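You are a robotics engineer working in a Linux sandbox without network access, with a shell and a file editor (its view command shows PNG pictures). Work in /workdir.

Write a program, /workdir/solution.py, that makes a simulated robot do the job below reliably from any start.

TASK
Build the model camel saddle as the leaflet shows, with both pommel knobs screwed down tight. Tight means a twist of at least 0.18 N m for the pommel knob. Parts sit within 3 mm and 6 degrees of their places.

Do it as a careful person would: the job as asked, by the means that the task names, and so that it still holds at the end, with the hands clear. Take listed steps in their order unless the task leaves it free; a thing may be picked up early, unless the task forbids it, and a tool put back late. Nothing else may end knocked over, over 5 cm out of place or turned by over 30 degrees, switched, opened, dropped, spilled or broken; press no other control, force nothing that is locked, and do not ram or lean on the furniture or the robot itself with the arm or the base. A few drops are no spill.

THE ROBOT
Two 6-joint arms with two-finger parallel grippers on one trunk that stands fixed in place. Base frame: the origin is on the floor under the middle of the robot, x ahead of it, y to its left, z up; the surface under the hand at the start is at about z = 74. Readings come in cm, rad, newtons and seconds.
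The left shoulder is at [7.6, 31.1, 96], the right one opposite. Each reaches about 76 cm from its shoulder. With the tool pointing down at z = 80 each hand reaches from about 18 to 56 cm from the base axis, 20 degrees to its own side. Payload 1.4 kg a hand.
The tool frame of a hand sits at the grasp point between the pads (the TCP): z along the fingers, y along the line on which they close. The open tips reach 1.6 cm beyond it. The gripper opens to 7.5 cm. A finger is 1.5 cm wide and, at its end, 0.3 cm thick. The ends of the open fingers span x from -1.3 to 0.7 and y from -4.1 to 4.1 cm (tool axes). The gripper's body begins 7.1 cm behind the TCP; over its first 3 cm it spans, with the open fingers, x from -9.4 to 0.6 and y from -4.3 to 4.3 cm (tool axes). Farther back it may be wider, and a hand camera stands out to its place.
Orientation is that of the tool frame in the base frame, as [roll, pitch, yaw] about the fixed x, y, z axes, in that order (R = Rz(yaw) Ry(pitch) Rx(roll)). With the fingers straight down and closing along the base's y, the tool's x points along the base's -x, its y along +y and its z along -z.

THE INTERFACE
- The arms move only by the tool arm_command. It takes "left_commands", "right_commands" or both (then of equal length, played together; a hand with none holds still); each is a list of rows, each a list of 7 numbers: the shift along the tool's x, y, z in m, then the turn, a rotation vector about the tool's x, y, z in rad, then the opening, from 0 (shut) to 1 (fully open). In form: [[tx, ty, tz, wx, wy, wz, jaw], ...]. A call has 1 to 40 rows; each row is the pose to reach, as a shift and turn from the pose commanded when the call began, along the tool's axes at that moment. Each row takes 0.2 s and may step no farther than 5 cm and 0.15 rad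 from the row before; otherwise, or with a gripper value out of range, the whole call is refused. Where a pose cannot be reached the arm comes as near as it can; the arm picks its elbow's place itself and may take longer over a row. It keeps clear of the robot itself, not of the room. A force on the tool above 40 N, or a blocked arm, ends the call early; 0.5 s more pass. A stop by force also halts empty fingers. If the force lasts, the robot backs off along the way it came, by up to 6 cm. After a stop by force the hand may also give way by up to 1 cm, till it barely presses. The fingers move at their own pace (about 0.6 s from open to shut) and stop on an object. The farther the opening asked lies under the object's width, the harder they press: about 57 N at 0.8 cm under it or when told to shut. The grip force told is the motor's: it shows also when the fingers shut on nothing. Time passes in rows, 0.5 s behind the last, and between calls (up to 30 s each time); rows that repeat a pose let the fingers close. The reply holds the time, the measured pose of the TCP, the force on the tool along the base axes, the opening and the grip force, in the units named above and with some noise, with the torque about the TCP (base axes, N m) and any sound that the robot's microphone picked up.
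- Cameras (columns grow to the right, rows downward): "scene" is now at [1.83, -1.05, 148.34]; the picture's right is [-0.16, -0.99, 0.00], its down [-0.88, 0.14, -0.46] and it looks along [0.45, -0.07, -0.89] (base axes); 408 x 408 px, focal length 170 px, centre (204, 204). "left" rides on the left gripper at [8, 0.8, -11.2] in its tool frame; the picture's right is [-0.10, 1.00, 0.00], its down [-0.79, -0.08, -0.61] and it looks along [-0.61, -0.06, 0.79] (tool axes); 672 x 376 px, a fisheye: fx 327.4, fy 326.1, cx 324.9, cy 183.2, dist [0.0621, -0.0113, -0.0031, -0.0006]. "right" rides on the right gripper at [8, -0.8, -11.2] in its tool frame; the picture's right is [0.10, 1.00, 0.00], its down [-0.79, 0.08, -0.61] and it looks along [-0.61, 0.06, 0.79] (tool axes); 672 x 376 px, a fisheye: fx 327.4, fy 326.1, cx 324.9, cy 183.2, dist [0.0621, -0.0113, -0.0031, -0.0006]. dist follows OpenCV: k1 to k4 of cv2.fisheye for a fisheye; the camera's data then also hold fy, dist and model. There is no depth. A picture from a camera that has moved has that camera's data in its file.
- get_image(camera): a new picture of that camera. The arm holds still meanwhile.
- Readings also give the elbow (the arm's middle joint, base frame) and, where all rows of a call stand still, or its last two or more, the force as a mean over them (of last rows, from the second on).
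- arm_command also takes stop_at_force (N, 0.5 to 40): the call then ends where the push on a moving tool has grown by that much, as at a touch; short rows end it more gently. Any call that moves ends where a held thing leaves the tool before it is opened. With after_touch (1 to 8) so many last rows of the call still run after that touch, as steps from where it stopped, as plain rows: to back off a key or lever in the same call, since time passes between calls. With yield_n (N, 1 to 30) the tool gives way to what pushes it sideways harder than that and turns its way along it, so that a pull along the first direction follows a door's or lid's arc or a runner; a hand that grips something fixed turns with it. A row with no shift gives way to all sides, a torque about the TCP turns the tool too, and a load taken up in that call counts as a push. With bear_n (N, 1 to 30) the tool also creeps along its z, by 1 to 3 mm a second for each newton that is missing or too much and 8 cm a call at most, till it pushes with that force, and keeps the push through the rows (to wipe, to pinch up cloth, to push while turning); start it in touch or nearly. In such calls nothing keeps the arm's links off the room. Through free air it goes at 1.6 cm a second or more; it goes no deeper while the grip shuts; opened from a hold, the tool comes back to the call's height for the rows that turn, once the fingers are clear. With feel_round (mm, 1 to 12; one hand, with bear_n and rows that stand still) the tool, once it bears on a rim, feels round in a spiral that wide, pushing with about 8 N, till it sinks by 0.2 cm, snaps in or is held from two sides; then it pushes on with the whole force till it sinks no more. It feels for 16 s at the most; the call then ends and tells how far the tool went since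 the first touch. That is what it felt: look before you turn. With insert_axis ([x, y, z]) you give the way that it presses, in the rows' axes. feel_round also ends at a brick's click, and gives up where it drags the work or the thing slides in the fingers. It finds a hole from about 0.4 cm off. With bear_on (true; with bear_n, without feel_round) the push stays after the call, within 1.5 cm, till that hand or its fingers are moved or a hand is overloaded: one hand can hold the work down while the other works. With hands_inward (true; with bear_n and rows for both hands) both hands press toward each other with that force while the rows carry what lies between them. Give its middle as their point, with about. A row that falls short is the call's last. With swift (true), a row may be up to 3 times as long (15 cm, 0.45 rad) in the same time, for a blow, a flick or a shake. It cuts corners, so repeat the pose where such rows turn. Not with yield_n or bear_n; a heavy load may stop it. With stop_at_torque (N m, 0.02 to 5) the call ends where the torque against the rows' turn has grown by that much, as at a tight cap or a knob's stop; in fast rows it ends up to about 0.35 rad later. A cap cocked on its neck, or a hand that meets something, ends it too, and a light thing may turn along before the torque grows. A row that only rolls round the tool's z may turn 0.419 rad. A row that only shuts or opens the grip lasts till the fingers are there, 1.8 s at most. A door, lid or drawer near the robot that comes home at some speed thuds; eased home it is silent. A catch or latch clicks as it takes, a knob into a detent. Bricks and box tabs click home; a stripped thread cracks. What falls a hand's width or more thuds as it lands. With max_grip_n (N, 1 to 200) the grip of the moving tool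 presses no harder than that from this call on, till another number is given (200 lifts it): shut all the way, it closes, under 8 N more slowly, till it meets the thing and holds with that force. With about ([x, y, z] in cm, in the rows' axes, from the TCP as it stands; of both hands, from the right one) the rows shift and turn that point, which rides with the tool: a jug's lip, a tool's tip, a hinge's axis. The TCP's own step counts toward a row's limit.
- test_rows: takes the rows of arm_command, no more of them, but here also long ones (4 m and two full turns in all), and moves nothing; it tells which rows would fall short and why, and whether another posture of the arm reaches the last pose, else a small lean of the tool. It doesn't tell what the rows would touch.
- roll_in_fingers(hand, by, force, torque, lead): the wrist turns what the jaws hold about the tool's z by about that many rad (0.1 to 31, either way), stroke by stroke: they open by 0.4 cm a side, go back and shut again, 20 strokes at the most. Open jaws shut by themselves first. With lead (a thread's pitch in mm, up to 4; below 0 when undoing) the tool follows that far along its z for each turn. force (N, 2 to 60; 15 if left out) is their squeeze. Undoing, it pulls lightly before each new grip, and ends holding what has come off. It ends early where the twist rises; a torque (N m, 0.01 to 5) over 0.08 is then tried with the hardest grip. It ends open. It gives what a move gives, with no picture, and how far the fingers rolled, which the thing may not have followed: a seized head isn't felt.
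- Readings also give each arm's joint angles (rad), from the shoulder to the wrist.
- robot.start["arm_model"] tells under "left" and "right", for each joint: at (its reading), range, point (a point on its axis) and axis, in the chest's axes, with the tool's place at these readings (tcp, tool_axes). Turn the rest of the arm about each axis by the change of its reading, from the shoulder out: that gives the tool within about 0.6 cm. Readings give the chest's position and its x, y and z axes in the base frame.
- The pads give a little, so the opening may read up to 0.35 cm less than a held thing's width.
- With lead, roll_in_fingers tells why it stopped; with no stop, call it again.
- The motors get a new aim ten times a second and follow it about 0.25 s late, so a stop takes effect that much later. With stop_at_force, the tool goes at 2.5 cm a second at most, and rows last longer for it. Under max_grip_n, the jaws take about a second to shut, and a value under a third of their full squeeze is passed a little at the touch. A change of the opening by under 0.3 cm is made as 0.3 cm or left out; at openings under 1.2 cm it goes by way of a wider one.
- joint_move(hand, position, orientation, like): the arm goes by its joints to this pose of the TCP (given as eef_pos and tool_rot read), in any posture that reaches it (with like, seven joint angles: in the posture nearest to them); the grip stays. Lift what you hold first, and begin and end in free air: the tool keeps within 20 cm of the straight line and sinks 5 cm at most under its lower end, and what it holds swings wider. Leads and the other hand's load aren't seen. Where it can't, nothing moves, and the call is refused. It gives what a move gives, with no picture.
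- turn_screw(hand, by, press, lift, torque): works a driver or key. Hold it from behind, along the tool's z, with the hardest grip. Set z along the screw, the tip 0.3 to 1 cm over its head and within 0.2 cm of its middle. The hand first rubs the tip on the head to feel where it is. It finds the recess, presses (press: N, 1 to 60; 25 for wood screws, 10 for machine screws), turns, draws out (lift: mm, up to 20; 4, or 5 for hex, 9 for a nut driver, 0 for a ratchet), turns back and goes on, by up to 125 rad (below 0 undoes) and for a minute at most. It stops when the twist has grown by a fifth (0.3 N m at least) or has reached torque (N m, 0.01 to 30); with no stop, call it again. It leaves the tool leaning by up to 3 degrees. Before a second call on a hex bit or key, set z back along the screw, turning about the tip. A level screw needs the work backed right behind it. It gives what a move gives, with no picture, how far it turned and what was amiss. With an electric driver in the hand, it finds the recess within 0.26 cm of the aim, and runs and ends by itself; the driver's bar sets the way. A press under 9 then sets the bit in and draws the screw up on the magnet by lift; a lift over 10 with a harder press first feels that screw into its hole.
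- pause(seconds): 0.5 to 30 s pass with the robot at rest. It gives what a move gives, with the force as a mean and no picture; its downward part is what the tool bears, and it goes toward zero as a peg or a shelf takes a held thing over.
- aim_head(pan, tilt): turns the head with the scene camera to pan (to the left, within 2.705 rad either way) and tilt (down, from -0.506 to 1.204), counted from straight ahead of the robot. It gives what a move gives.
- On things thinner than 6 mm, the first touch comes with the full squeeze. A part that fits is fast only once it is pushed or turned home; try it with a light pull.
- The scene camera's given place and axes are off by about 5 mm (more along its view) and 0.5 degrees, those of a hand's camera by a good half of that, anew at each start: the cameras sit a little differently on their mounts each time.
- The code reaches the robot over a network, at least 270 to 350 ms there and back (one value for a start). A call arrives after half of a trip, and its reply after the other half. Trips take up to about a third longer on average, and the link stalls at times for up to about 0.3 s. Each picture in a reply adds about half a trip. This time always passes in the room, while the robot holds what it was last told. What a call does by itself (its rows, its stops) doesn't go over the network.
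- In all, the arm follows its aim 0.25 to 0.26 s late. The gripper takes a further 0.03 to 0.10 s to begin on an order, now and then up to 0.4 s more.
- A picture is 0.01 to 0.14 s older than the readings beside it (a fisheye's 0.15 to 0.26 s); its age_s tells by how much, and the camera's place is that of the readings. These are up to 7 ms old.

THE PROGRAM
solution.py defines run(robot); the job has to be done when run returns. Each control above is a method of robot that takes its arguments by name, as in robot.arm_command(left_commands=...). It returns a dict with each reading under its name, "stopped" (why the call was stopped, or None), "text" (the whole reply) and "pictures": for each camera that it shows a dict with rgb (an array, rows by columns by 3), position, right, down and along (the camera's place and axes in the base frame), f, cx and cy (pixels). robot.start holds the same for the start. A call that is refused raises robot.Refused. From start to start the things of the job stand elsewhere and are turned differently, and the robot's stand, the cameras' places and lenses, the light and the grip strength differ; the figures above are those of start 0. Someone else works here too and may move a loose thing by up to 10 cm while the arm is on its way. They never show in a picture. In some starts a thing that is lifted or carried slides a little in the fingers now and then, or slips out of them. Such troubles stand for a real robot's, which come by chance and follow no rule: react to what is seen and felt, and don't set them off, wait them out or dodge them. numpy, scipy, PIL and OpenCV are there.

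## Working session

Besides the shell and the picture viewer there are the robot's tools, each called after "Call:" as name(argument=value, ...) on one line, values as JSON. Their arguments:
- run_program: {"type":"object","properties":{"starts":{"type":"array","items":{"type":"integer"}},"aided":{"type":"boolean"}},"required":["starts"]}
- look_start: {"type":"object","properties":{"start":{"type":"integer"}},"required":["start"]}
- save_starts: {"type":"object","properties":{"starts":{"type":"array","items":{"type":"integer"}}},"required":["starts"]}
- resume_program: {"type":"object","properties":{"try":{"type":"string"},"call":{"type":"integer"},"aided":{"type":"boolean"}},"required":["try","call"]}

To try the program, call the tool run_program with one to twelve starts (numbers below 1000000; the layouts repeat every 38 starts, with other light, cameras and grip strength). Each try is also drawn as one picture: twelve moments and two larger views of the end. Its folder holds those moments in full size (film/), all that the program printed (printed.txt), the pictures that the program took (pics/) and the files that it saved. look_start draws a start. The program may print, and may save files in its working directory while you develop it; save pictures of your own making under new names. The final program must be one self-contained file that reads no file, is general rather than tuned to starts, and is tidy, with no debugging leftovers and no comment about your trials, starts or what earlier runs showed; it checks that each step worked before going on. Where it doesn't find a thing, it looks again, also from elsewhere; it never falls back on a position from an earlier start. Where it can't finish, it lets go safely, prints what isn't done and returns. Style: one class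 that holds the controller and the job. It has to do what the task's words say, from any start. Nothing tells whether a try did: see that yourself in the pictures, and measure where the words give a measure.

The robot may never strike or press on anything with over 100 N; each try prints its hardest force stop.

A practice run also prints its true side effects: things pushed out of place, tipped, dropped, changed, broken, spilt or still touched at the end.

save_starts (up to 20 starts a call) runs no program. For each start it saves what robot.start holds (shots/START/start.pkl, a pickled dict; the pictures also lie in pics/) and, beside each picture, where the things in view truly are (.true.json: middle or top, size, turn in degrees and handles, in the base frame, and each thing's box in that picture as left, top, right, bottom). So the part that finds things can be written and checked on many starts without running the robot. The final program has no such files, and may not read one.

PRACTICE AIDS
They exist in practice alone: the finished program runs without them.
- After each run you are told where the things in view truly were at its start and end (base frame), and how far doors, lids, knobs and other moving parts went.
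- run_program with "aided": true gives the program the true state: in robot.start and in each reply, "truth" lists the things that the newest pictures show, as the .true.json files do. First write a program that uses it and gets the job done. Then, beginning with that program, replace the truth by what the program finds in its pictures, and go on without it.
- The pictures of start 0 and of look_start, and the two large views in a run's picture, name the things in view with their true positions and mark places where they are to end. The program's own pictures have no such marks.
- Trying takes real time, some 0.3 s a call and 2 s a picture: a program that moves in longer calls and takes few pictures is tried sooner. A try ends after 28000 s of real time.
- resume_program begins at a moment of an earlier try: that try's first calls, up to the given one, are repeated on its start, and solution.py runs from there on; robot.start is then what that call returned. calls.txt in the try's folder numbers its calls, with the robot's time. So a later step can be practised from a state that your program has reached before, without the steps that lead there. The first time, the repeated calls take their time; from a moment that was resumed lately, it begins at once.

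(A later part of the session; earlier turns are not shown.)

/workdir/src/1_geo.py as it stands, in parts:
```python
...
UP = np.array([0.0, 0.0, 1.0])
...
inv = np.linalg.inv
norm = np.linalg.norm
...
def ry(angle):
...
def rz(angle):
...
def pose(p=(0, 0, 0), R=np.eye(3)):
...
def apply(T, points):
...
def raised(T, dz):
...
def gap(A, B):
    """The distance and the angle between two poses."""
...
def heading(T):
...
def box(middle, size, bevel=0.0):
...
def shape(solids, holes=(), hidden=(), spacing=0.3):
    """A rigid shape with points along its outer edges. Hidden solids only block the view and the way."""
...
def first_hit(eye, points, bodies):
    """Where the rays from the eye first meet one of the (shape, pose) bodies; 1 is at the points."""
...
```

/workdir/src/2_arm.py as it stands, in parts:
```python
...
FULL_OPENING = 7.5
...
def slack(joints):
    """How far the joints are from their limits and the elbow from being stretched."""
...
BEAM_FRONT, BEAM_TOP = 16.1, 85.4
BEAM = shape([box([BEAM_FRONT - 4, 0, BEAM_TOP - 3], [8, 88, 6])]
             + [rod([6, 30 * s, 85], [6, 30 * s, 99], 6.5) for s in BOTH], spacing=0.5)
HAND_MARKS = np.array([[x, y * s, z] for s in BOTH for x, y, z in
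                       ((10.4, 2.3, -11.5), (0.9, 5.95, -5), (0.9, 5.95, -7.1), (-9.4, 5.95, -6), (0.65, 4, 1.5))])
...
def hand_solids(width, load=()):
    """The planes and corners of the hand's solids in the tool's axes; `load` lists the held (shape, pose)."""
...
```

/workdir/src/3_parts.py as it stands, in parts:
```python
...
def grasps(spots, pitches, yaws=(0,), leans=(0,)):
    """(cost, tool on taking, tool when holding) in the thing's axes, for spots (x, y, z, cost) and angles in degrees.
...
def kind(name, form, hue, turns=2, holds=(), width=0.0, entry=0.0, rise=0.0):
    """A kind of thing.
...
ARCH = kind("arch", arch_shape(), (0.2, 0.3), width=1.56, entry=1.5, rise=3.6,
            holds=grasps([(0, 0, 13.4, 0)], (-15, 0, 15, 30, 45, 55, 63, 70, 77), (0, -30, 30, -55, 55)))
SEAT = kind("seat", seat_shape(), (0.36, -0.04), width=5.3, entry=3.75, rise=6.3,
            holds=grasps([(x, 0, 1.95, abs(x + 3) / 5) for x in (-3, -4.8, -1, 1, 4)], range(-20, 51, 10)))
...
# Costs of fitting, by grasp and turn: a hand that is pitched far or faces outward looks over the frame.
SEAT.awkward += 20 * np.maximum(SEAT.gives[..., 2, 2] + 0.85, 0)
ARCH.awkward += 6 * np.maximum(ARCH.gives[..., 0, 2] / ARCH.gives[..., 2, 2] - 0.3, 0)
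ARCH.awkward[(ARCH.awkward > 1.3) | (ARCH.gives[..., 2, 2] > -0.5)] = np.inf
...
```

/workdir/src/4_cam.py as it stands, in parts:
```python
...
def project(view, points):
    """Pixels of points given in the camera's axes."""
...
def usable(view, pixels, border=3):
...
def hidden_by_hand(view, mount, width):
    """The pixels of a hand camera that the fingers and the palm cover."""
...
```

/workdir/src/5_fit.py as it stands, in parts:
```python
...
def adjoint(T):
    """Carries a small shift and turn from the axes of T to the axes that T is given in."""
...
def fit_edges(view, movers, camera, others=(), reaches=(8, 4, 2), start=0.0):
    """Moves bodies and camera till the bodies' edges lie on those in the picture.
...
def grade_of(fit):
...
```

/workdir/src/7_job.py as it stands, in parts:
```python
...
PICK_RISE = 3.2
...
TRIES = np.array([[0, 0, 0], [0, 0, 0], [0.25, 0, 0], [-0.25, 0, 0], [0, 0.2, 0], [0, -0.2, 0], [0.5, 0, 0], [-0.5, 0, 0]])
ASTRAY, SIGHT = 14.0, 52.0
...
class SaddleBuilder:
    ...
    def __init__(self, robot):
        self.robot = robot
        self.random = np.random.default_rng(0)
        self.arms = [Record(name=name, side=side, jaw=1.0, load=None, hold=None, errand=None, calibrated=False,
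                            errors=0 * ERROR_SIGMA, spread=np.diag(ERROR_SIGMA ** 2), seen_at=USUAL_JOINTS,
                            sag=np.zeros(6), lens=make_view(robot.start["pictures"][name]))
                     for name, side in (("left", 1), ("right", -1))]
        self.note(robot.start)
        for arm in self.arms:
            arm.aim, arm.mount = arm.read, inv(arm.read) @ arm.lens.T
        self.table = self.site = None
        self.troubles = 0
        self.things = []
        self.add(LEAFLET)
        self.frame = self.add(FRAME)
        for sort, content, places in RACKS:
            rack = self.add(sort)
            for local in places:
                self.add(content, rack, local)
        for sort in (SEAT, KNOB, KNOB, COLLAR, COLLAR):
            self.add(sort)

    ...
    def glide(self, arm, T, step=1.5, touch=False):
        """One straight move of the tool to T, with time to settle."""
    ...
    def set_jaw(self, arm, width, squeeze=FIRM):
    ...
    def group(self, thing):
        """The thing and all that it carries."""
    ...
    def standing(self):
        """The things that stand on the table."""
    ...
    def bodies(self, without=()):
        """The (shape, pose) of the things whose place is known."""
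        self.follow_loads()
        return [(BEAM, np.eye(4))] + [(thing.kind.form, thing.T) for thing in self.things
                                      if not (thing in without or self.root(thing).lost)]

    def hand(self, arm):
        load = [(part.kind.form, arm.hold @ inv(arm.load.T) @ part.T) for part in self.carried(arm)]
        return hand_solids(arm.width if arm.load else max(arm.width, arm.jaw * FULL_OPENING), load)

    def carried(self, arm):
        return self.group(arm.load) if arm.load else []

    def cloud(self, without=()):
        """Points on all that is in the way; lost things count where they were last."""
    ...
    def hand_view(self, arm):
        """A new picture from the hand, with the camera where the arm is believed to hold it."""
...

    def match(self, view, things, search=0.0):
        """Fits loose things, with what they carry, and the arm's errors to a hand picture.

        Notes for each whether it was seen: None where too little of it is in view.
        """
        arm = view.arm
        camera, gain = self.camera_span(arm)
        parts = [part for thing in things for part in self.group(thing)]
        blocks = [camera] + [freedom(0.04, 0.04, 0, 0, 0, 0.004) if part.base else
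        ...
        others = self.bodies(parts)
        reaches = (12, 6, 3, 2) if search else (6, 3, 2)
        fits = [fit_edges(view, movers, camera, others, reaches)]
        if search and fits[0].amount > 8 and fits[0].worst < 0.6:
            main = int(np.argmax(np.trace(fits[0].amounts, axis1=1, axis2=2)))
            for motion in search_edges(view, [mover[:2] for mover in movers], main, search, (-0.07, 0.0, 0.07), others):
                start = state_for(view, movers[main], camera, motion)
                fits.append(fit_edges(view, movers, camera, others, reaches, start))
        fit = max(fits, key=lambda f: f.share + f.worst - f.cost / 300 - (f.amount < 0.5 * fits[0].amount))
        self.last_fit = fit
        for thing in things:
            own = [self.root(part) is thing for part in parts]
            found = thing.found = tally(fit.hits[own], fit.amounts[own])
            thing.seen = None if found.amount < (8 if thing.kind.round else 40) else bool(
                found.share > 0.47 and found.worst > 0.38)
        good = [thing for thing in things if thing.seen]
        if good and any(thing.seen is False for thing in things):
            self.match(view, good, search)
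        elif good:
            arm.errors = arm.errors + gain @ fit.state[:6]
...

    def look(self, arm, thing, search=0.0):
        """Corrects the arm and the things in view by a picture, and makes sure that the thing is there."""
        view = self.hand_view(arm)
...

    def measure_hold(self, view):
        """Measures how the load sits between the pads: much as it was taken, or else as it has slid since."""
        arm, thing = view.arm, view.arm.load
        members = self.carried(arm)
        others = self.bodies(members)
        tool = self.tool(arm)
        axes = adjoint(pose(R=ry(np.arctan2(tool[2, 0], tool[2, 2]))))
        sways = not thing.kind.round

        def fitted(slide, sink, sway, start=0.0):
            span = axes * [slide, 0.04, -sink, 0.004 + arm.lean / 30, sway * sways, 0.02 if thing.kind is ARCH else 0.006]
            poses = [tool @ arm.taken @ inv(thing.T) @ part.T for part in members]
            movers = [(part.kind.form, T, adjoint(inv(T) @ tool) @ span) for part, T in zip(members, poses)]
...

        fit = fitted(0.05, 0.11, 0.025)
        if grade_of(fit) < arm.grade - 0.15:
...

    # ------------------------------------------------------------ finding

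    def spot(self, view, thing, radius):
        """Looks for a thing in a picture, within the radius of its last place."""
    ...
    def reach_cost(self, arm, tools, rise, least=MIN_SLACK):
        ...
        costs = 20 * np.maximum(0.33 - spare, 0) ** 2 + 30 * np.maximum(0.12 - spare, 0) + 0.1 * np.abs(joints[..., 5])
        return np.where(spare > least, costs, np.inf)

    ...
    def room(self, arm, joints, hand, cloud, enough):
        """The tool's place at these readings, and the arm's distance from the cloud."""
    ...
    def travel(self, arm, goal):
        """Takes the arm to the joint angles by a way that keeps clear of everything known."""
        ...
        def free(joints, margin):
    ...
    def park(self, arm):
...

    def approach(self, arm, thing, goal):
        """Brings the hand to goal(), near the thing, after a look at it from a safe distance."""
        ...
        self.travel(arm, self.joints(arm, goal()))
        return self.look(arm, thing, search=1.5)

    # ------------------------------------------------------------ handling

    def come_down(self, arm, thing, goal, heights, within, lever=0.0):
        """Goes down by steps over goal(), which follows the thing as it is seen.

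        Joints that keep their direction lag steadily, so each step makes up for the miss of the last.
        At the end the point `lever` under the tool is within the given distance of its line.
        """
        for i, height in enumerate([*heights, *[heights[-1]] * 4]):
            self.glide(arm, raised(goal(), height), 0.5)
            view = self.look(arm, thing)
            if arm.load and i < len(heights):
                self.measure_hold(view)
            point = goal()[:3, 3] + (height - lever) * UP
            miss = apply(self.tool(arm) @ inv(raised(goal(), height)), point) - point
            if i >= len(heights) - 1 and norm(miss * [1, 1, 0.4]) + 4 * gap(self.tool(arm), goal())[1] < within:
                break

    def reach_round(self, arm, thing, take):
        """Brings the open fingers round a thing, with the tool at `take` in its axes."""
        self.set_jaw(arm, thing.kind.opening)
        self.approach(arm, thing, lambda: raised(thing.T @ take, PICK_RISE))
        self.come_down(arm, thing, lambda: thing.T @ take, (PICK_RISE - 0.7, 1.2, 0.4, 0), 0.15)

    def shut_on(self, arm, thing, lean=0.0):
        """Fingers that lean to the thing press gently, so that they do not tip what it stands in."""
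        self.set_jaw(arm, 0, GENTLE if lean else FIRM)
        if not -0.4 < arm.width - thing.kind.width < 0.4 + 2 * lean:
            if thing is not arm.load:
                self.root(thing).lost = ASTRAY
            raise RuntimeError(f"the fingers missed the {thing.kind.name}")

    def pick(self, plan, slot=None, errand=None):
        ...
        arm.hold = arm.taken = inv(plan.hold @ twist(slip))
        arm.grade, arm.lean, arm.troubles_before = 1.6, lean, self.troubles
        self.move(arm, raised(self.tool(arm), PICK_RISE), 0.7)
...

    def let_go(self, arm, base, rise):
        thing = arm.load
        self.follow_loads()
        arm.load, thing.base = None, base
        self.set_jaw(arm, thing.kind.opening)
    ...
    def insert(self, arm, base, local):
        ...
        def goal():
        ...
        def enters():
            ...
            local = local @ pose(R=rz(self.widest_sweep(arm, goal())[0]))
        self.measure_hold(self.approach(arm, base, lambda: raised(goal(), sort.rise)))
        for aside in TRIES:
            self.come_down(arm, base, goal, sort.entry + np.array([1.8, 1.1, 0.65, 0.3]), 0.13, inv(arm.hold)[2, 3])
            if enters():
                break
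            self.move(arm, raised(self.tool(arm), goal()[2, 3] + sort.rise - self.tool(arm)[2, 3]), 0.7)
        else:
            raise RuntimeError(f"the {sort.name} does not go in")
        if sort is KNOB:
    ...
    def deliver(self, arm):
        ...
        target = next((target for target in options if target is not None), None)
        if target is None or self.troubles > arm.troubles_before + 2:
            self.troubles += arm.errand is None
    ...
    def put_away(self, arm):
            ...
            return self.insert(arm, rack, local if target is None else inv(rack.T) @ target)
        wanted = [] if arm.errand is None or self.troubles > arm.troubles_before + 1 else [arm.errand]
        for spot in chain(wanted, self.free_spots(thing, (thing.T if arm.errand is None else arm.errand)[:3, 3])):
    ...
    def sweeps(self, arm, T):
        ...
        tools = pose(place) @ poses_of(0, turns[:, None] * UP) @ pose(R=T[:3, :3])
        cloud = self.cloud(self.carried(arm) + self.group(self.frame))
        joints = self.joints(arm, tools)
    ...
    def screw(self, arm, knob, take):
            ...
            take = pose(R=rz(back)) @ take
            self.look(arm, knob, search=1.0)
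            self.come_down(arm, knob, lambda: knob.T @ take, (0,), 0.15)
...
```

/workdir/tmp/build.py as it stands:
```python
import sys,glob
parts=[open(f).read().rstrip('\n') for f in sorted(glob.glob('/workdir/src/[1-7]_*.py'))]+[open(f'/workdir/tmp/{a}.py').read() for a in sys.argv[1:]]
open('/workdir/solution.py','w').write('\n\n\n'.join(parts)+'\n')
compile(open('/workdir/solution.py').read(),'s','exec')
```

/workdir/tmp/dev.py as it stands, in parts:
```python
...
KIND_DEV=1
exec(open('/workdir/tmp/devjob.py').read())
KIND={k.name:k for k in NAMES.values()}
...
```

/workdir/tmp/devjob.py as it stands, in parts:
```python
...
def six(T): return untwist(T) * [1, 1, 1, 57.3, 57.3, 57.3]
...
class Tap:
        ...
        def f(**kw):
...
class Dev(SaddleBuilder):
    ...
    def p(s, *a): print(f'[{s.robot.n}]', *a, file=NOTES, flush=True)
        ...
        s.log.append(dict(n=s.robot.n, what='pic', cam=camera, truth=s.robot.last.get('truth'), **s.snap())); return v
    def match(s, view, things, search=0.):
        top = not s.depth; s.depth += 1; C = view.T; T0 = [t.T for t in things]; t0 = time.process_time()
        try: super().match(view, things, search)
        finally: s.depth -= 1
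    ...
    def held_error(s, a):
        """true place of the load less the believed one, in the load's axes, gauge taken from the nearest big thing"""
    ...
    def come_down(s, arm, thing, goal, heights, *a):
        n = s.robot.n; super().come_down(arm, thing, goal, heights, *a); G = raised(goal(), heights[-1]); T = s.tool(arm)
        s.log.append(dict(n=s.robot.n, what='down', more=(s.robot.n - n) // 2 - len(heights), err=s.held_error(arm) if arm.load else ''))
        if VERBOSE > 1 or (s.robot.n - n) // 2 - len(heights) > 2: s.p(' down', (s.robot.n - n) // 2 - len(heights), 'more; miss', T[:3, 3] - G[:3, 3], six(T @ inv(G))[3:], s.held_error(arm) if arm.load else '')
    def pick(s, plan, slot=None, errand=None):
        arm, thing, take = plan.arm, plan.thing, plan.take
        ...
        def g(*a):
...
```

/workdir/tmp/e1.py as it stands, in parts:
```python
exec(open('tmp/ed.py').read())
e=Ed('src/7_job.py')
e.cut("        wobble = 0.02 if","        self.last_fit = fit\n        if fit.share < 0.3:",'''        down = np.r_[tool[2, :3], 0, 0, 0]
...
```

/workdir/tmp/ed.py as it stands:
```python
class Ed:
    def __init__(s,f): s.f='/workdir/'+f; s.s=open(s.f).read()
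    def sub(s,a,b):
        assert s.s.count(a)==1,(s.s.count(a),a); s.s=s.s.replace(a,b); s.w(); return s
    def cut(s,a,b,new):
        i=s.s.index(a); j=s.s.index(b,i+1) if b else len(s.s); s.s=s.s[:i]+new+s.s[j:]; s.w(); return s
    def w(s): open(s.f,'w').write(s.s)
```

```bash
cd /workdir && rm -rf tmp/src_ctx7 && cp -r src tmp/src_ctx7 && python3 - <<'E'
exec(open('tmp/ed.py').read())
Ed('src/2_arm.py').sub('''HAND_MARKS =''','''BEAM_SHADE = (shape([box([BEAM_FRONT - 13.5, 0, BEAM_TOP - 2.5], [30, 88, 6])], spacing=5), np.eye(4))
HAND_MARKS =''')
Ed('src/3_parts.py').sub('''SEAT.awkward += 20 * np.maximum(SEAT.gives[..., 2, 2] + 0.85, 0)
''','''SEAT.awkward += 50 * np.maximum(-SEAT.gives[..., 2, 0] - 0.2, 0) ** 2
''')
e=Ed('src/7_job.py')
e.sub('''        return [(BEAM, np.eye(4))] + [(thing.kind.form, thing.T) for thing in self.things
                                      if not (thing in without or self.root(thing).lost)]

    def hand(self, arm):
        load = [(part.kind.form, arm.hold @ inv(arm.load.T) @ part.T) for part in self.carried(arm)]
        return hand_solids(arm.width if arm.load else max(arm.width, arm.jaw * FULL_OPENING), load)
''','''        return [BEAM_SHADE] + [(thing.kind.form, thing.T) for thing in self.things
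                               if not (thing in without or self.root(thing).lost)]

    def held(self, arm):
        """The (shape, pose in the tool's axes) of the load."""
        return [(arm.load.kind.form, arm.hold)] if arm.load else []

    def hand(self, arm):
        return hand_solids(arm.width if arm.load else max(arm.width, arm.jaw * FULL_OPENING), self.held(arm))
''')
e.sub('''    def match(self, view, things, search=0.0):''','''    def match(self, view, things, search=0.0, least=0.0):''')
e.sub('''f.share + f.worst - f.cost / 300 - (f.amount < 0.5 * fits[0].amount))''','''f.share + f.worst - f.cost / (f.amount + 50) - (f.amount < 0.5 * fits[0].amount))''')
e.sub('''                found.share > 0.47 and found.worst > 0.38)''','''                found.share > 0.47 and found.worst > 0.38 and found.share + found.worst > least)''')
e.cut('    def look(self','    def measure_hold','''    def look(self, arm, thing, search=0.0, strict=False):
        """Corrects the arm and the things in view by a picture, and makes sure that the thing is there.

        Unless the look is strict, a faint outline will do for that.
        """
        view = self.hand_view(arm)
        root = self.root(thing)
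        self.match(view, self.standing(), search)
        if root.seen is False:
            faint, doubt, root.doubt = root.found, root.doubt, 1.0
            self.match(view, [root], 2.5, faint.share + faint.worst + 0.25 * (not strict))
            if root.seen is False and (strict or faint.share < 0.28):
                root.lost = ASTRAY
                raise RuntimeError(f"the {root.kind.name} is not where it was")
            root.doubt = min(root.doubt, doubt)
        return view

''')
e.cut('''        fit = fitted(0.05, 0.11, 0.025)''','''    # ------------------------------------------------------------ finding''','''        if arm.width < thing.kind.width - 0.6:
            raise RuntimeError(f"the {thing.kind.name} has slipped out")
        fit = fitted(0.05, 0.11, 0.025)
        if grade_of(fit) < arm.grade - 0.15:
            turns = [0] if not sways else (0, -1.3, 1.3) if fit.share > 0.4 else 1.3 * np.arange(-4, 5)
            starts = product((0, -1.3, 1.3), [0], (0, 0.8, 1.7, 2.7), [0], turns, [0])
            slid = max((fitted(0.25, 0.6, 0.055, start) for start in starts), key=grade_of)
            if grade_of(slid) > grade_of(fit) + 0.15 + 3 / (fit.amount + 1):
                fit, arm.taken = slid, inv(tool) @ slid.poses[0]
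        self.last_fit = fit
        if fit.share > 0.3:
            arm.hold, arm.grade = inv(tool) @ fit.poses[0], grade_of(fit)

''')
e.cut('    def approach(self','    # ------------------------------------------------------------ handling','''    def stand_for(self, arm, thing, goal):
        """Joint angles near the tool pose `goal` at which the hand is clear of all and its camera sees the thing well."""
        hand, cloud = self.hand(arm), self.cloud(self.carried(arm))
        marks = np.vstack([apply(part.T, part.kind.form.cloud) for part in self.group(self.root(thing))])
        marks = self.random.choice(marks, 150)
        arm.lens.blind = hidden_by_hand(arm.lens, arm.mount, arm.width)
        axes, stands = rz(heading(goal)), []
        for back, aside, up in product((-3, 0, 3, 6, 9), (-7, 0, 7), (0, 2, 4, 6)):
            tool = pose(axes @ [back, aside, up]) @ goal
            joints, camera = self.joints(arm, tool), tool @ arm.mount
            if slack(joints) > 0.03:
                screens = [BEAM_SHADE] + [(form, tool @ T) for form, T in self.held(arm)]
                shown = usable(arm.lens, project(arm.lens, apply(inv(camera), marks)))
                shown &= first_hit(camera[:3, 3], marks, screens) > 1
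                merit = self.room(arm, joints, hand, cloud, 4)[1] + 5 * min(shown.mean(), 0.5)
                stands.append((merit + 0.1 * up - 0.12 * abs(back - 3) - 0.07 * abs(aside), joints))
        if not stands:
            raise RuntimeError(f"the {thing.kind.name} is out of reach")
        return max(stands, key=lambda stand: stand[0])[1]

    def approach(self, arm, thing, goal):
        """Brings the hand to goal(), near the thing, after a look at it from a safe distance."""
        self.park(self.arms[arm.side > 0])
        self.travel(arm, self.stand_for(arm, thing, goal()))
        for other in self.standing():
            other.doubt = max(other.doubt, 0.3)
        view = self.look(arm, thing, 2.5, strict=True)
        seen = self.root(thing).seen
        for other in self.standing():
            if other.seen is False:
                self.spot(view, other, ASTRAY)
        if arm.load:
            self.measure_hold(view)
        self.travel(arm, self.joints(arm, goal()))
        return self.look(arm, thing, 1.5, strict=not seen)

''')
e.cut('''        At the end the point `lever`''','''    def shut_on''','''        At the end the point `lever` under the tool is within the given distance of its line.
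        Tells whether the way down was free.
        """
        for i, height in enumerate([*heights, *[heights[-1]] * 4]):
            self.glide(arm, raised(goal(), height), 0.5)
            if (self.tool(arm) - goal())[2, 3] > height + 0.8:
                return False
            view = self.look(arm, thing)
            if arm.load and i < len(heights):
                self.measure_hold(view)
            point = goal()[:3, 3] + (height - lever) * UP
            miss = apply(self.tool(arm) @ inv(raised(goal(), height)), point) - point
            if i >= len(heights) - 1 and norm(miss * [1, 1, 0.4]) + 4 * gap(self.tool(arm), goal())[1] < within:
                break
        return True

    def reach_round(self, arm, thing, take):
        """Brings the open fingers round a thing, with the tool at `take` in its axes."""
        self.set_jaw(arm, thing.kind.opening)
        self.approach(arm, thing, lambda: raised(thing.T @ take, PICK_RISE))
        if not self.come_down(arm, thing, lambda: thing.T @ take, (PICK_RISE - 0.7, 1.2, 0.4, 0), 0.15):
            raise RuntimeError(f"the fingers do not get down round the {thing.kind.name}")

''')
e.sub('''        self.look(arm, thing, search=1.5)

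    def insert''','''        self.look(arm, thing, 1.5)

    def insert''')
e.sub('''        self.measure_hold(self.approach(arm, base, lambda: raised(goal(), sort.rise)))
        for aside in TRIES:
            self.come_down(arm, base, goal, sort.entry + np.array([1.8, 1.1, 0.65, 0.3]), 0.13, inv(arm.hold)[2, 3])
            if enters():
                break
''','''        heights = sort.entry + np.array([1.8, 1.1, 0.65, 0.3])
        for aside in TRIES:
            self.measure_hold(self.approach(arm, base, lambda: raised(goal(), sort.rise)))
            if self.come_down(arm, base, goal, heights, 0.13, inv(arm.hold)[2, 3]) and enters():
                break
''')
e.sub("self.look(arm, knob, search=1.0)","self.look(arm, knob, 1.0)")
d=Ed('tmp/devjob.py')
d.sub("def match(s, view, things, search=0.):","def match(s, view, things, *a):").sub("super().match(view, things, search)","super().match(view, things, *a)")
d.sub("n = s.robot.n; super().come_down(arm, thing, goal, heights, *a); G","n = s.robot.n; ok = super().come_down(arm, thing, goal, heights, *a); G")
d.sub("""len(heights) > 2: s.p(' down', (s.robot.n - n) // 2 - len(heights), 'more; miss', T[:3, 3] - G[:3, 3], six(T @ inv(G))[3:], s.held_error(arm) if arm.load else '')
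""","""len(heights) > 2: s.p(' down' if ok else ' BLOCKED', (s.robot.n - n) // 2 - len(heights), 'more; miss', T[:3, 3] - G[:3, 3], six(T @ inv(G))[3:], s.held_error(arm) if arm.load else '')
        return ok
""")
E
python3 - <<'E'
exec(open('/workdir/tmp/dev.py').read())
print(sorted({(round(float(np.degrees(np.arcsin(-g[0,2,0])))),round(float(a[0]),1)) for g,a in zip(SEAT.gives,SEAT.awkward)}))
print(grasps([(0,0,0,0)],(30,))[0][1])
E
cat tmp/v2.py; sed -n 150,198p src/1_geo.py
```

```text
[(-20, 0.0), (-10, 0.0), (0, 0.0), (10, 0.0), (20, 1.0), (30, 4.5), (40, 9.8), (50, 16.0)]
[[-0.87  0.    0.5   0.  ]
 [ 0.    1.    0.    0.  ]
 [-0.5   0.   -0.87  0.  ]
 [ 0.    0.    0.    1.  ]]
VERBOSE = 2
    return [(a, b, UP, unit(np.cross(UP, b - a)), 2) for a, b in zip(loop, np.roll(loop, -1, 0))]


def rectangle(x, y, z, length, width):
    return [(x + i * length / 2, y + j * width / 2, z) for i, j in ((-1, -1), (1, -1), (1, 1), (-1, 1))]


def depth_in(piece, points):
    """How far the points lie inside the solid; outside it, minus their distance or less."""
    return -(points @ piece.planes[:, :3].T + piece.planes[:, 3]).max(-1)


def cloud_of(solids, spacing):
    """Points on the surfaces of the solids."""
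    points = []
    for piece in solids:
        axes = [np.linspace(a, b, int((b - a) / spacing) + 2)
                for a, b in zip(piece.corners.min(0), piece.corners.max(0))]
        grid = np.stack(np.meshgrid(*axes), -1).reshape(-1, 3)
        depth = depth_in(piece, grid)
        points += [np.linspace(a, b, int(norm(b - a) / spacing) + 2) for a, b, *_ in piece.edges]
        points.append(grid[(depth > -0.05) & (depth < 0.7 * spacing)])
    points = np.vstack(points)
    return points[np.unique(np.rint(points / (0.6 * spacing)), axis=0, return_index=True)[1]]


def shape(solids, holes=(), hidden=(), spacing=0.3):
    """A rigid shape with points along its outer edges. Hidden solids only block the view and the way."""
    rows = []
    for a, b, n1, n2, kind in [edge for piece in solids for edge in piece.edges] + list(holes):
        length = norm(b - a)
        count = max(1, int(round(length / spacing)))
        if length > 0.12:
            for t in (np.arange(count) + 0.5) / count:
                rows.append(np.r_[a + t * (b - a), (b - a) / length, n1, n2, kind, length / count])
    rows = np.array(rows)
    P, N1, N2 = rows[:, :3], rows[:, 6:9], rows[:, 9:12]
    keep = np.ones(len(rows), bool)
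    for piece in solids:
        for n, m in ((N1, N2), (N2, N1)):
            inward = unit(m - n * (m * n).sum(1, keepdims=True))
            keep &= (depth_in(piece, P + 0.02 * n - 0.01 * inward) < 0.005) | (rows[:, 12] == 2)
    rows = rows[keep]
    solids = list(solids) + list(hidden)
    return Record(solids=solids, P=rows[:, :3], along=rows[:, 3:6], N1=rows[:, 6:9], N2=rows[:, 9:12],
                  kind=rows[:, 12].astype(int), length=rows[:, 13], cloud=cloud_of(solids, 2.5 * spacing),
                  hull=solid(np.vstack([piece.corners for piece in solids])), dark=True)
```

```bash
cd /workdir && python3 - <<'E'
exec(open('tmp/ed.py').read())
e=Ed('src/7_job.py')
e.cut('    def measure_hold(self','''        if arm.width < thing.kind.width - 0.6:
            raise''','''    def measure_hold(self, view):
        """Measures how the load sits between the pads: much as it was taken, or else as it has slid since."""
        arm, thing = view.arm, view.arm.load
        tool, others = self.tool(arm), self.bodies([thing])
        axes = adjoint(inv(arm.taken) @ pose(R=ry(np.arctan2(tool[2, 0], tool[2, 2]))))
        sways = not thing.kind.round

        def fitted(slide, sink, sway, start=0.0):
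            span = axes * [slide, 0.04, -sink, 0.004 + arm.lean / 30, sway * sways, 0.02 if thing.kind is ARCH else 0.006]
            return fit_edges(view, [(thing.kind.form, tool @ arm.taken, span)], 0 * span, others, (5, 3, 2), start)

''')
e.sub('''    def carried(self, arm):
        return self.group(arm.load) if arm.load else []

''','')
e.s=e.s.replace("self.cloud(self.carried(arm) + self.group(self.frame))","self.cloud([arm.load, *self.group(self.frame)])").replace("self.carried(arm)","[arm.load]");e.w()
e.sub('''        return np.where(spare > least, costs, np.inf)''','''        behind_beam = (x[..., 0] < BEAM_FRONT - 2) & (low[..., 2, 3] < BEAM_TOP)
        return np.where(spare > least, costs + behind_beam, np.inf)''')
e.sub("arm.grade, arm.lean, arm.troubles_before = 1.6, lean, self.troubles","arm.grade, arm.lean, arm.setbacks = 1.6, lean, 0")
e.sub("if target is None or self.troubles > arm.troubles_before + 2:","if target is None or arm.setbacks > 2:")
e.sub("if arm.errand is None or self.troubles > arm.troubles_before + 1 else","if arm.errand is None or arm.setbacks > 1 else")
e.sub('''            raise RuntimeError(f"the {sort.name} does not go in")''','''            arm.setbacks += 2
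            raise RuntimeError(f"the {sort.name} does not go in")''')
e.sub('''        thing = arm.load
        if thing and arm.width <''','''        thing = arm.load
        arm.setbacks += 1
        if thing and arm.width <''')
e.sub("errand=None, calibrated=False,","setbacks=0, calibrated=False,")
E
grep -n "troubles_before\|carried" src/*.py tmp/sim*.py tmp/devjob.py tmp/replay.py tmp/hold3.py; cat tmp/simall.sh; python3 tmp/build.py devjob v2 && python3 -c "import solution" && (time bash tmp/simall.sh "[8,13,14,19]" 1)
```

```text
tmp/sim.py:54:            s.push=None; t=s.root(thing); cloud=s.cloud(s.group(t)+s.carried(arm))
export OMP_NUM_THREADS=1 OPENBLAS_NUM_THREADS=1
python3 tmp/${3:-sim}.py "list($1)[::2]" $2 > tmp/o1.txt 2>&1 &
python3 tmp/${3:-sim}.py "list($1)[1::2]" $2 > tmp/o2.txt 2>&1; wait; sort -s -n tmp/o1.txt tmp/o2.txt | grep -v "^   *[~^a-z]"
Traceback (most recent call last):
  File "/workdir/tmp/sim.py", line 75, in <module>
  File "/workdir/tmp/sim.py", line 71, in trial
  File "/workdir/src/7_job.py", line 1064, in build
  File "/workdir/tmp/sim.py", line 68, in attempt
  File "/workdir/src/7_job.py", line 1048, in attempt
  File "/workdir/tmp/sim.py", line 63, in g
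  File "/workdir/src/7_job.py", line 1023, in work
  File "/workdir/tmp/sim.py", line 51, in pick
  File "/workdir/src/7_job.py", line 614, in pick
  File "/workdir/src/7_job.py", line 599, in reach_round
  File "/workdir/tmp/sim.py", line 59, in approach
  File "/workdir/src/7_job.py", line 564, in approach
TypeError: Sim.look() got an unexpected keyword argument 'strict'
Traceback (most recent call last):
  File "/workdir/tmp/sim.py", line 75, in <module>
  File "/workdir/tmp/sim.py", line 71, in trial
  File "/workdir/src/7_job.py", line 1064, in build
  File "/workdir/tmp/sim.py", line 68, in attempt
  File "/workdir/src/7_job.py", line 1048, in attempt
  File "/workdir/tmp/sim.py", line 63, in g
  File "/workdir/src/7_job.py", line 1023, in work
  File "/workdir/tmp/sim.py", line 51, in pick
  File "/workdir/src/7_job.py", line 614, in pick
  File "/workdir/src/7_job.py", line 599, in reach_round
  File "/workdir/tmp/sim.py", line 59, in approach
  File "/workdir/src/7_job.py", line 564, in approach
TypeError: Sim.look() got an unexpected keyword argument 'strict'
real	0m20.142s
user	0m34.063s
sys	0m1.105s
```

```bash
cd /workdir && sed -i 's/s.carried(arm)/[arm.load]/' tmp/sim.py && sed -n 18,50p tmp/sim.py | cut -c1-200
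```

```text
        s.table=solid(np.vstack([top-99*UP,top+99*UP]))
        for a in s.arms:
            a.read=a.aim=tool_of(a.side,PARKED*[a.side,1,1,1,1,1]); a.calibrated=True
            a.errors=ERROR_SIGMA*s.rng.normal(size=len(ERROR_SIGMA))*(seed>0); a.errors[-6:]=0
    def note(s,r): return super().note(r) if r else r
    def send(s,arm,path,touch=False,**o):
        q=np.array(path)
        if np.minimum(q-LOWEST,HIGHEST-q).min()<-.03: s.out.append('LIMIT%.2f'%np.minimum(q-LOWEST,HIGHEST-q).min())
        arm.read=arm.aim=tool_of(arm.side,path[-1])
    def set_jaw(s,arm,width): arm.jaw=float(np.clip(width/7.5,0,1)); arm.width=width
    def shut_on(s,arm,t,lean=0): arm.jaw=0; arm.width=t.kind.width
    def draw_out(s,seat):
        s.out.append('HOOK'); super().draw_out(seat); seat.lost=0.; a=[a for a in s.arms if not s.parked(a)][0]
        seat.T=pose([1.7,0,0])@seat.T@pose(R=rz(-.38*np.sign(a.read[1,3]-seat.T[1,3])))
    def hand_view(s,arm):
        v=Record(**vars(arm.lens)); v.T=s.tool(arm)@arm.mount; v.arm=arm; v.blind=None; return v
    def match(s,view,things,search=0):
        for t in things: t.seen=None
    def look(s,arm,thing,search=0):
        v=s.hand_view(arm); v.seen=True
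        for t in s.standing(): t.seen=None
        return v
    def come_down(s,arm,thing,goal,heights,*a):
        s.glide(arm,raised(goal(),heights[-1])); v=s.hand_view(arm); v.blind=hidden_by_hand(v,arm.mount,arm.width); G=s.group(s.root(thing))
        n=sum(visible_edges(v,p.kind.form,p.T,s.bodies([p])).weight.sum() for p in G)
        if n<(16 if s.root(thing).kind.round else 80): s.out.append(f'VIEW{n:.0f}')
    def measure_hold(s,v): pass
    def check_seat(s,v,t): pass
    def screw(s,arm,knob,take):
        s.out[-1]+=f's{s.widest_sweep(arm,knob.T@take)[1]:.1f}'; knob.tight=True; s.set_jaw(arm,5.7); s.move(arm,raised(s.tool(arm),PICK_RISE))
    def pick(s,plan,slot=None,errand=None):
        p=-np.degrees(np.arcsin(plan.hold[2,0]));ln=np.degrees(gap(plan.take,plan.hold)[1])
        s.out.append(f"{'' if errand is None else '>'}{plan.thing.kind.name.split()[-1][0].upper()}{plan.arm.name[0]}{round(p)}{f'~{ln:.0f}' if ln>1 else ''}"+(f"({errand[0,3]:.0f},{errand[1,3]:.0f},{
```

```bash
cd /workdir && python3 - <<'E'
exec(open('tmp/ed.py').read())
e=Ed('tmp/sim.py')
e.sub("def look(s,arm,thing,search=0):","def look(s,arm,thing,search=0,strict=0):").sub("s.out.append(f'VIEW{n:.0f}')\n","s.out.append(f'VIEW{n:.0f}')\n        return True\n")
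E
(time bash tmp/simall.sh "range(38)" 1) 2>&1 | cut -c1-170
```

```text
 0 ok 17s >Fl0(34,3,90) Lr0 Lr10 Al0 Al15 Sr10 Cl0 Cl15 Kr0s4.0 >Kr30(48,4,68) Kl0s4.2
 1 ok 20s Lr0 Lr10 Al0 Al15 Sr10 Cl0 Cl15 Kr0s4.1 >Kr0(28,-12,135) Kl0s3.9
 2 ok 22s Ll20 Ll30 Al0 Al15 Sl0 Cl0 Cl0 >Kr0(36,-4,22) Kl0s4.3 >Kr45(36,-4,0) Kl0s4.2
 3 ok 20s >Fr0(29,6,90) Lr10 Lr0 Al0 Al0 Sl10 Cl0 Cl0 Kr0s4.2 >Kr0(28,-12,45) Kl0s4.1
 4 ok 26s >Cl0(28,28,0) >Fl0(29,3,90) Lr0 Lr0 Al0 Al15 Sr0 Cl0 Cl15 Kr0s4.2 >Kr30(44,8,135) Kl0s4.2
 5 ok 33s >Sr-10(48,-44,0) >Kr0(28,-20,0) >Fr35(34,-6,135) Lr0 Lr0 Al55c3.2 >Al70(52,8,45)c3.7 Al30 Sr0 Cl0 Cr0 Kr0s4.1 Kr0s4.1
 6 ok 21s >Fl0(34,21,120) Ll30 Lr30 Al0 Al0 >Sr0(32,-16,135) Sl10 Cl0 Cl0 Kl0s4.0 >Kl-20(24,4,90) Kl0s4.2
 7 ok 16s >Fl0(34,9,45) Lr10 Lr10 Al0 Al0 Sl0 Cl0 Cl-20 Kr0s4.1 >Kr55(32,28,22)c2.6 Kl0s4.1
 8 ok 22s >Fl0(34,3,60) Lr0 Lr0 Al0 Al15 Sr10 Cl0 Cr0c3.6 VIEW0 Kr0s4.1 >Kr-20(24,-12,67) Kl0s4.0
 9 ok 20s >Kl0(40,32,23) >Fl0(36,6,90) Lr30 Lr50 Al0 Al15 Sr10 Cl0 Cl15 Kl0s4.1 Kr0s4.1
10 ok 21s >Fr0(29,0,90) Lr0 Lr-20 Al15 Al15 Sr0 Cl0 Cl15 Kr0s4.1 >Kr30(44,4,0) Kl0s4.0
11 ok 12s >Fl0(32,9,75) Lr0 Lr10 Al0 Al0 Sr10 Cl0 Cl0 Kl0s4.3 Kl0s4.1
12 ok 32s >Sr10(52,-36,0) >Fl0(34,9,60) Lr0 Lr10 Al0 Al-15 Sr10 Cl0 Cl0 Kr0s4.1 >Kr30(24,-8,112) Kl0s4.0
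13 ok 26s >Fl0(34,3,120) Ll60 Ll60c2.8 Al0 Al15 Sr-20c3.8 Cl0 Cl15 Kl0s4.1 Kr0s1.1
14 ok 28s HOOK Ll20 Lr30 Al0 Al0 Sl-20c3.9 Cl0 Cl0 >Kr0(24,0,135) Kl0s1.4 >Kr45(24,-0,68) Kl0s4.1
15 ok 23s >Kr0(48,-32,113) >Fr0(29,6,90) Lr0 Lr0 Al0 Al15 Sr10 Cl15 Cl-20 Kr0s4.1 >Kr0(32,-12,68) Kl0s4.2
16 ok 18s >Fl0(32,9,75) Lr0 Lr10 Al0 Al0 Sr10 Cl0 Cl0 Kl0s4.1 Kr0s4.1
17 ok 20s >Fl0(29,15,90) Lr0 Lr20 Al0 Al0 Sl10 Cl0 Cl0 VIEW0 Kl0s4.0 >Kr30(44,4,0) Kl0s4.1
18 ok 28s >Sr0(44,-28,135) >Cl0(36,28,135) >Fl0(36,3,90) Lr0 Lr30 Al15 Al15 Sr10 Cl0 Cl15 Kr0s4.1 >Kl55(48,20,67)c2.5 Kl0s4.1
19 ok 24s >Cr-20(24,-12,22) VIEW6 >Fl0(29,9,90) Lr0 Lr10 Al0 Al0 Sr10 Cl0 Cl0 Kr0s4.1 >Kr30(44,8,112) Kl0s4.1
20 ok 29s >Sl0(36,44,45) >Cl0(28,28,90) >Fl0(34,3,90) Lr10 Lr0 Al0 Al15 Sl10 Cl0 Cl15 Kr0s4.1 >Kl45(48,16,45) Kl0s4.1
21 ok 23s >Fl0(36,21,45) Lr30 Ll30 Al0 Al0 Sl0 Cl-20 Cl-20 >Kr0(36,-4,90) Kl0s4.2 >Kr0(36,-4,135) Kl0s4.2
22 ok 17s >Fl0(32,-0,90) Lr10 Lr50 Al0 Al15 Sr0 Cl0 Cl15 Kr0s4.1 >Kr30(48,12,90) Kl0s4.0
23 ok 19s >Fl0(34,3,45) Lr0 Lr0 Al0 Al0 Sr10 Cl0 Cl-20 VIEW0 Kr0s4.1 >Kr30(32,20,135) Kl0s4.2
24 ok 17s Ll10 Ll20 Al0 Al0 Sl0 Cl0 Cl-20 >Kr0(28,-12,112) Kl0s4.0 >Kr0(28,-8,112) Kl0s4.0
25 ok 23s >Fl0(36,0,75) Lr0 Lr20 Al0 Al15 >Sl40(28,-32,90)c2.5 Sr10 Cl0 Cl15 Kr0s4.2 >Kr0(24,-16,23) Kl0s4.0
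26 ok 25s >Cr0(36,-20,158) >Fl0(34,6,75) Lr0 Lr10 Al0 Al15 Sr10 Cl0 Cr0 Kr0s4.2 >Kr30(28,-12,68) Kl0s4.1
27 ok 17s Ll20 Ll30 Al0 !there_is_no_free_way_for_the_arm@approach<approach Al15 >Sr0(24,-16,90) Sl0 Cl0 Cl0 Kl0s4.3 Kl0s4.1
28 ok 21s >Fl0(36,15,15) Ll30 Ll40 Al0 Al15 Sl10 Cl0 Cl0 Kl0s4.2 >Kr0(32,-8,68) Kl0s4.3
29 ok 19s >Fl0(32,6,75) Lr0 Lr10 Al0 Al15 Sr10 Cl0 Cr30 Kr0s4.1 >Kr30(44,-0,158) Kl0s4.1
30 ok 29s >Cr0(28,-12,112) >Fl0(29,6,90) Lr0 Lr0 Al15 Al15 Sr10 Cl0 Cr0 Kr0s4.1 >Kr45(44,8,90)c3.2 Kl0s4.2
31 ok 33s >Kr0(44,-16,135) >Cl0(32,40,0) >Fl0(36,3,90) Lr20 Lr50 Al0 Al15 Sr10 Cl0 Cl30 Kr0s4.1 >Kr0(32,-16,67) Kl0s4.1
32 ok 66s >Sr0(52,-32,0) >Kr0(36,-28,0) >Kr0(36,-20,23) >Fl20(42,0,90) Lr20~15c3.3 Lr0~22c4.2 Al15 Al30 Sr10 Cl15 Cl30 Kr0s1.7 >Kr30(36,20,45) Kl0s4.2
33 ok 28s >Fl0(34,6,60) Lr0 Lr20 Al0 Al15 Sr10 Cl0 Cl-20 Kr0s4.2 >Kr45(48,-0,45) Kl0s4.0
34 ok 26s >Cl0(28,44,68) >Fl0(32,9,75) Lr10 Lr10 Al0 Al0 Sl0 Cl0 Cl0 Kr0s4.1 >Kr30(44,4,158) Kl0s4.0
35 ok 23s Ll20 Ll40 Al0 Al0 Sl0 Cl0 Cl0 >Kr0(28,-8,68) Kl0s4.2 >Kr0(36,-4,112) Kl0s4.2
36 ok 23s >Fl0(36,3,75) Lr0 Lr20 Al0 Al15 Sr10 Cl0 Cl15 >Kr45(24,20,45) Kl0s4.1 >Kr45(48,-28,0) Kr0s4.1
37 ok 21s >Fl0(34,9,90) Lr0 Lr20 Al15 Al15 Sr10 Cl0 Cl15 Kr0s1.4 >Kr58(48,16,158)c4.6 Kl0s4.1

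real	8m8.653s
user	14m44.369s
sys	0m17.138s
```

```bash
cd /workdir && python3 tmp/build.py devjob v2 && python3 -c "import solution" && df -h /workdir | tail -1 && du -sh runs
```

```text
/dev/vda        252G  2.5G   79G   4% /
899M	runs
```

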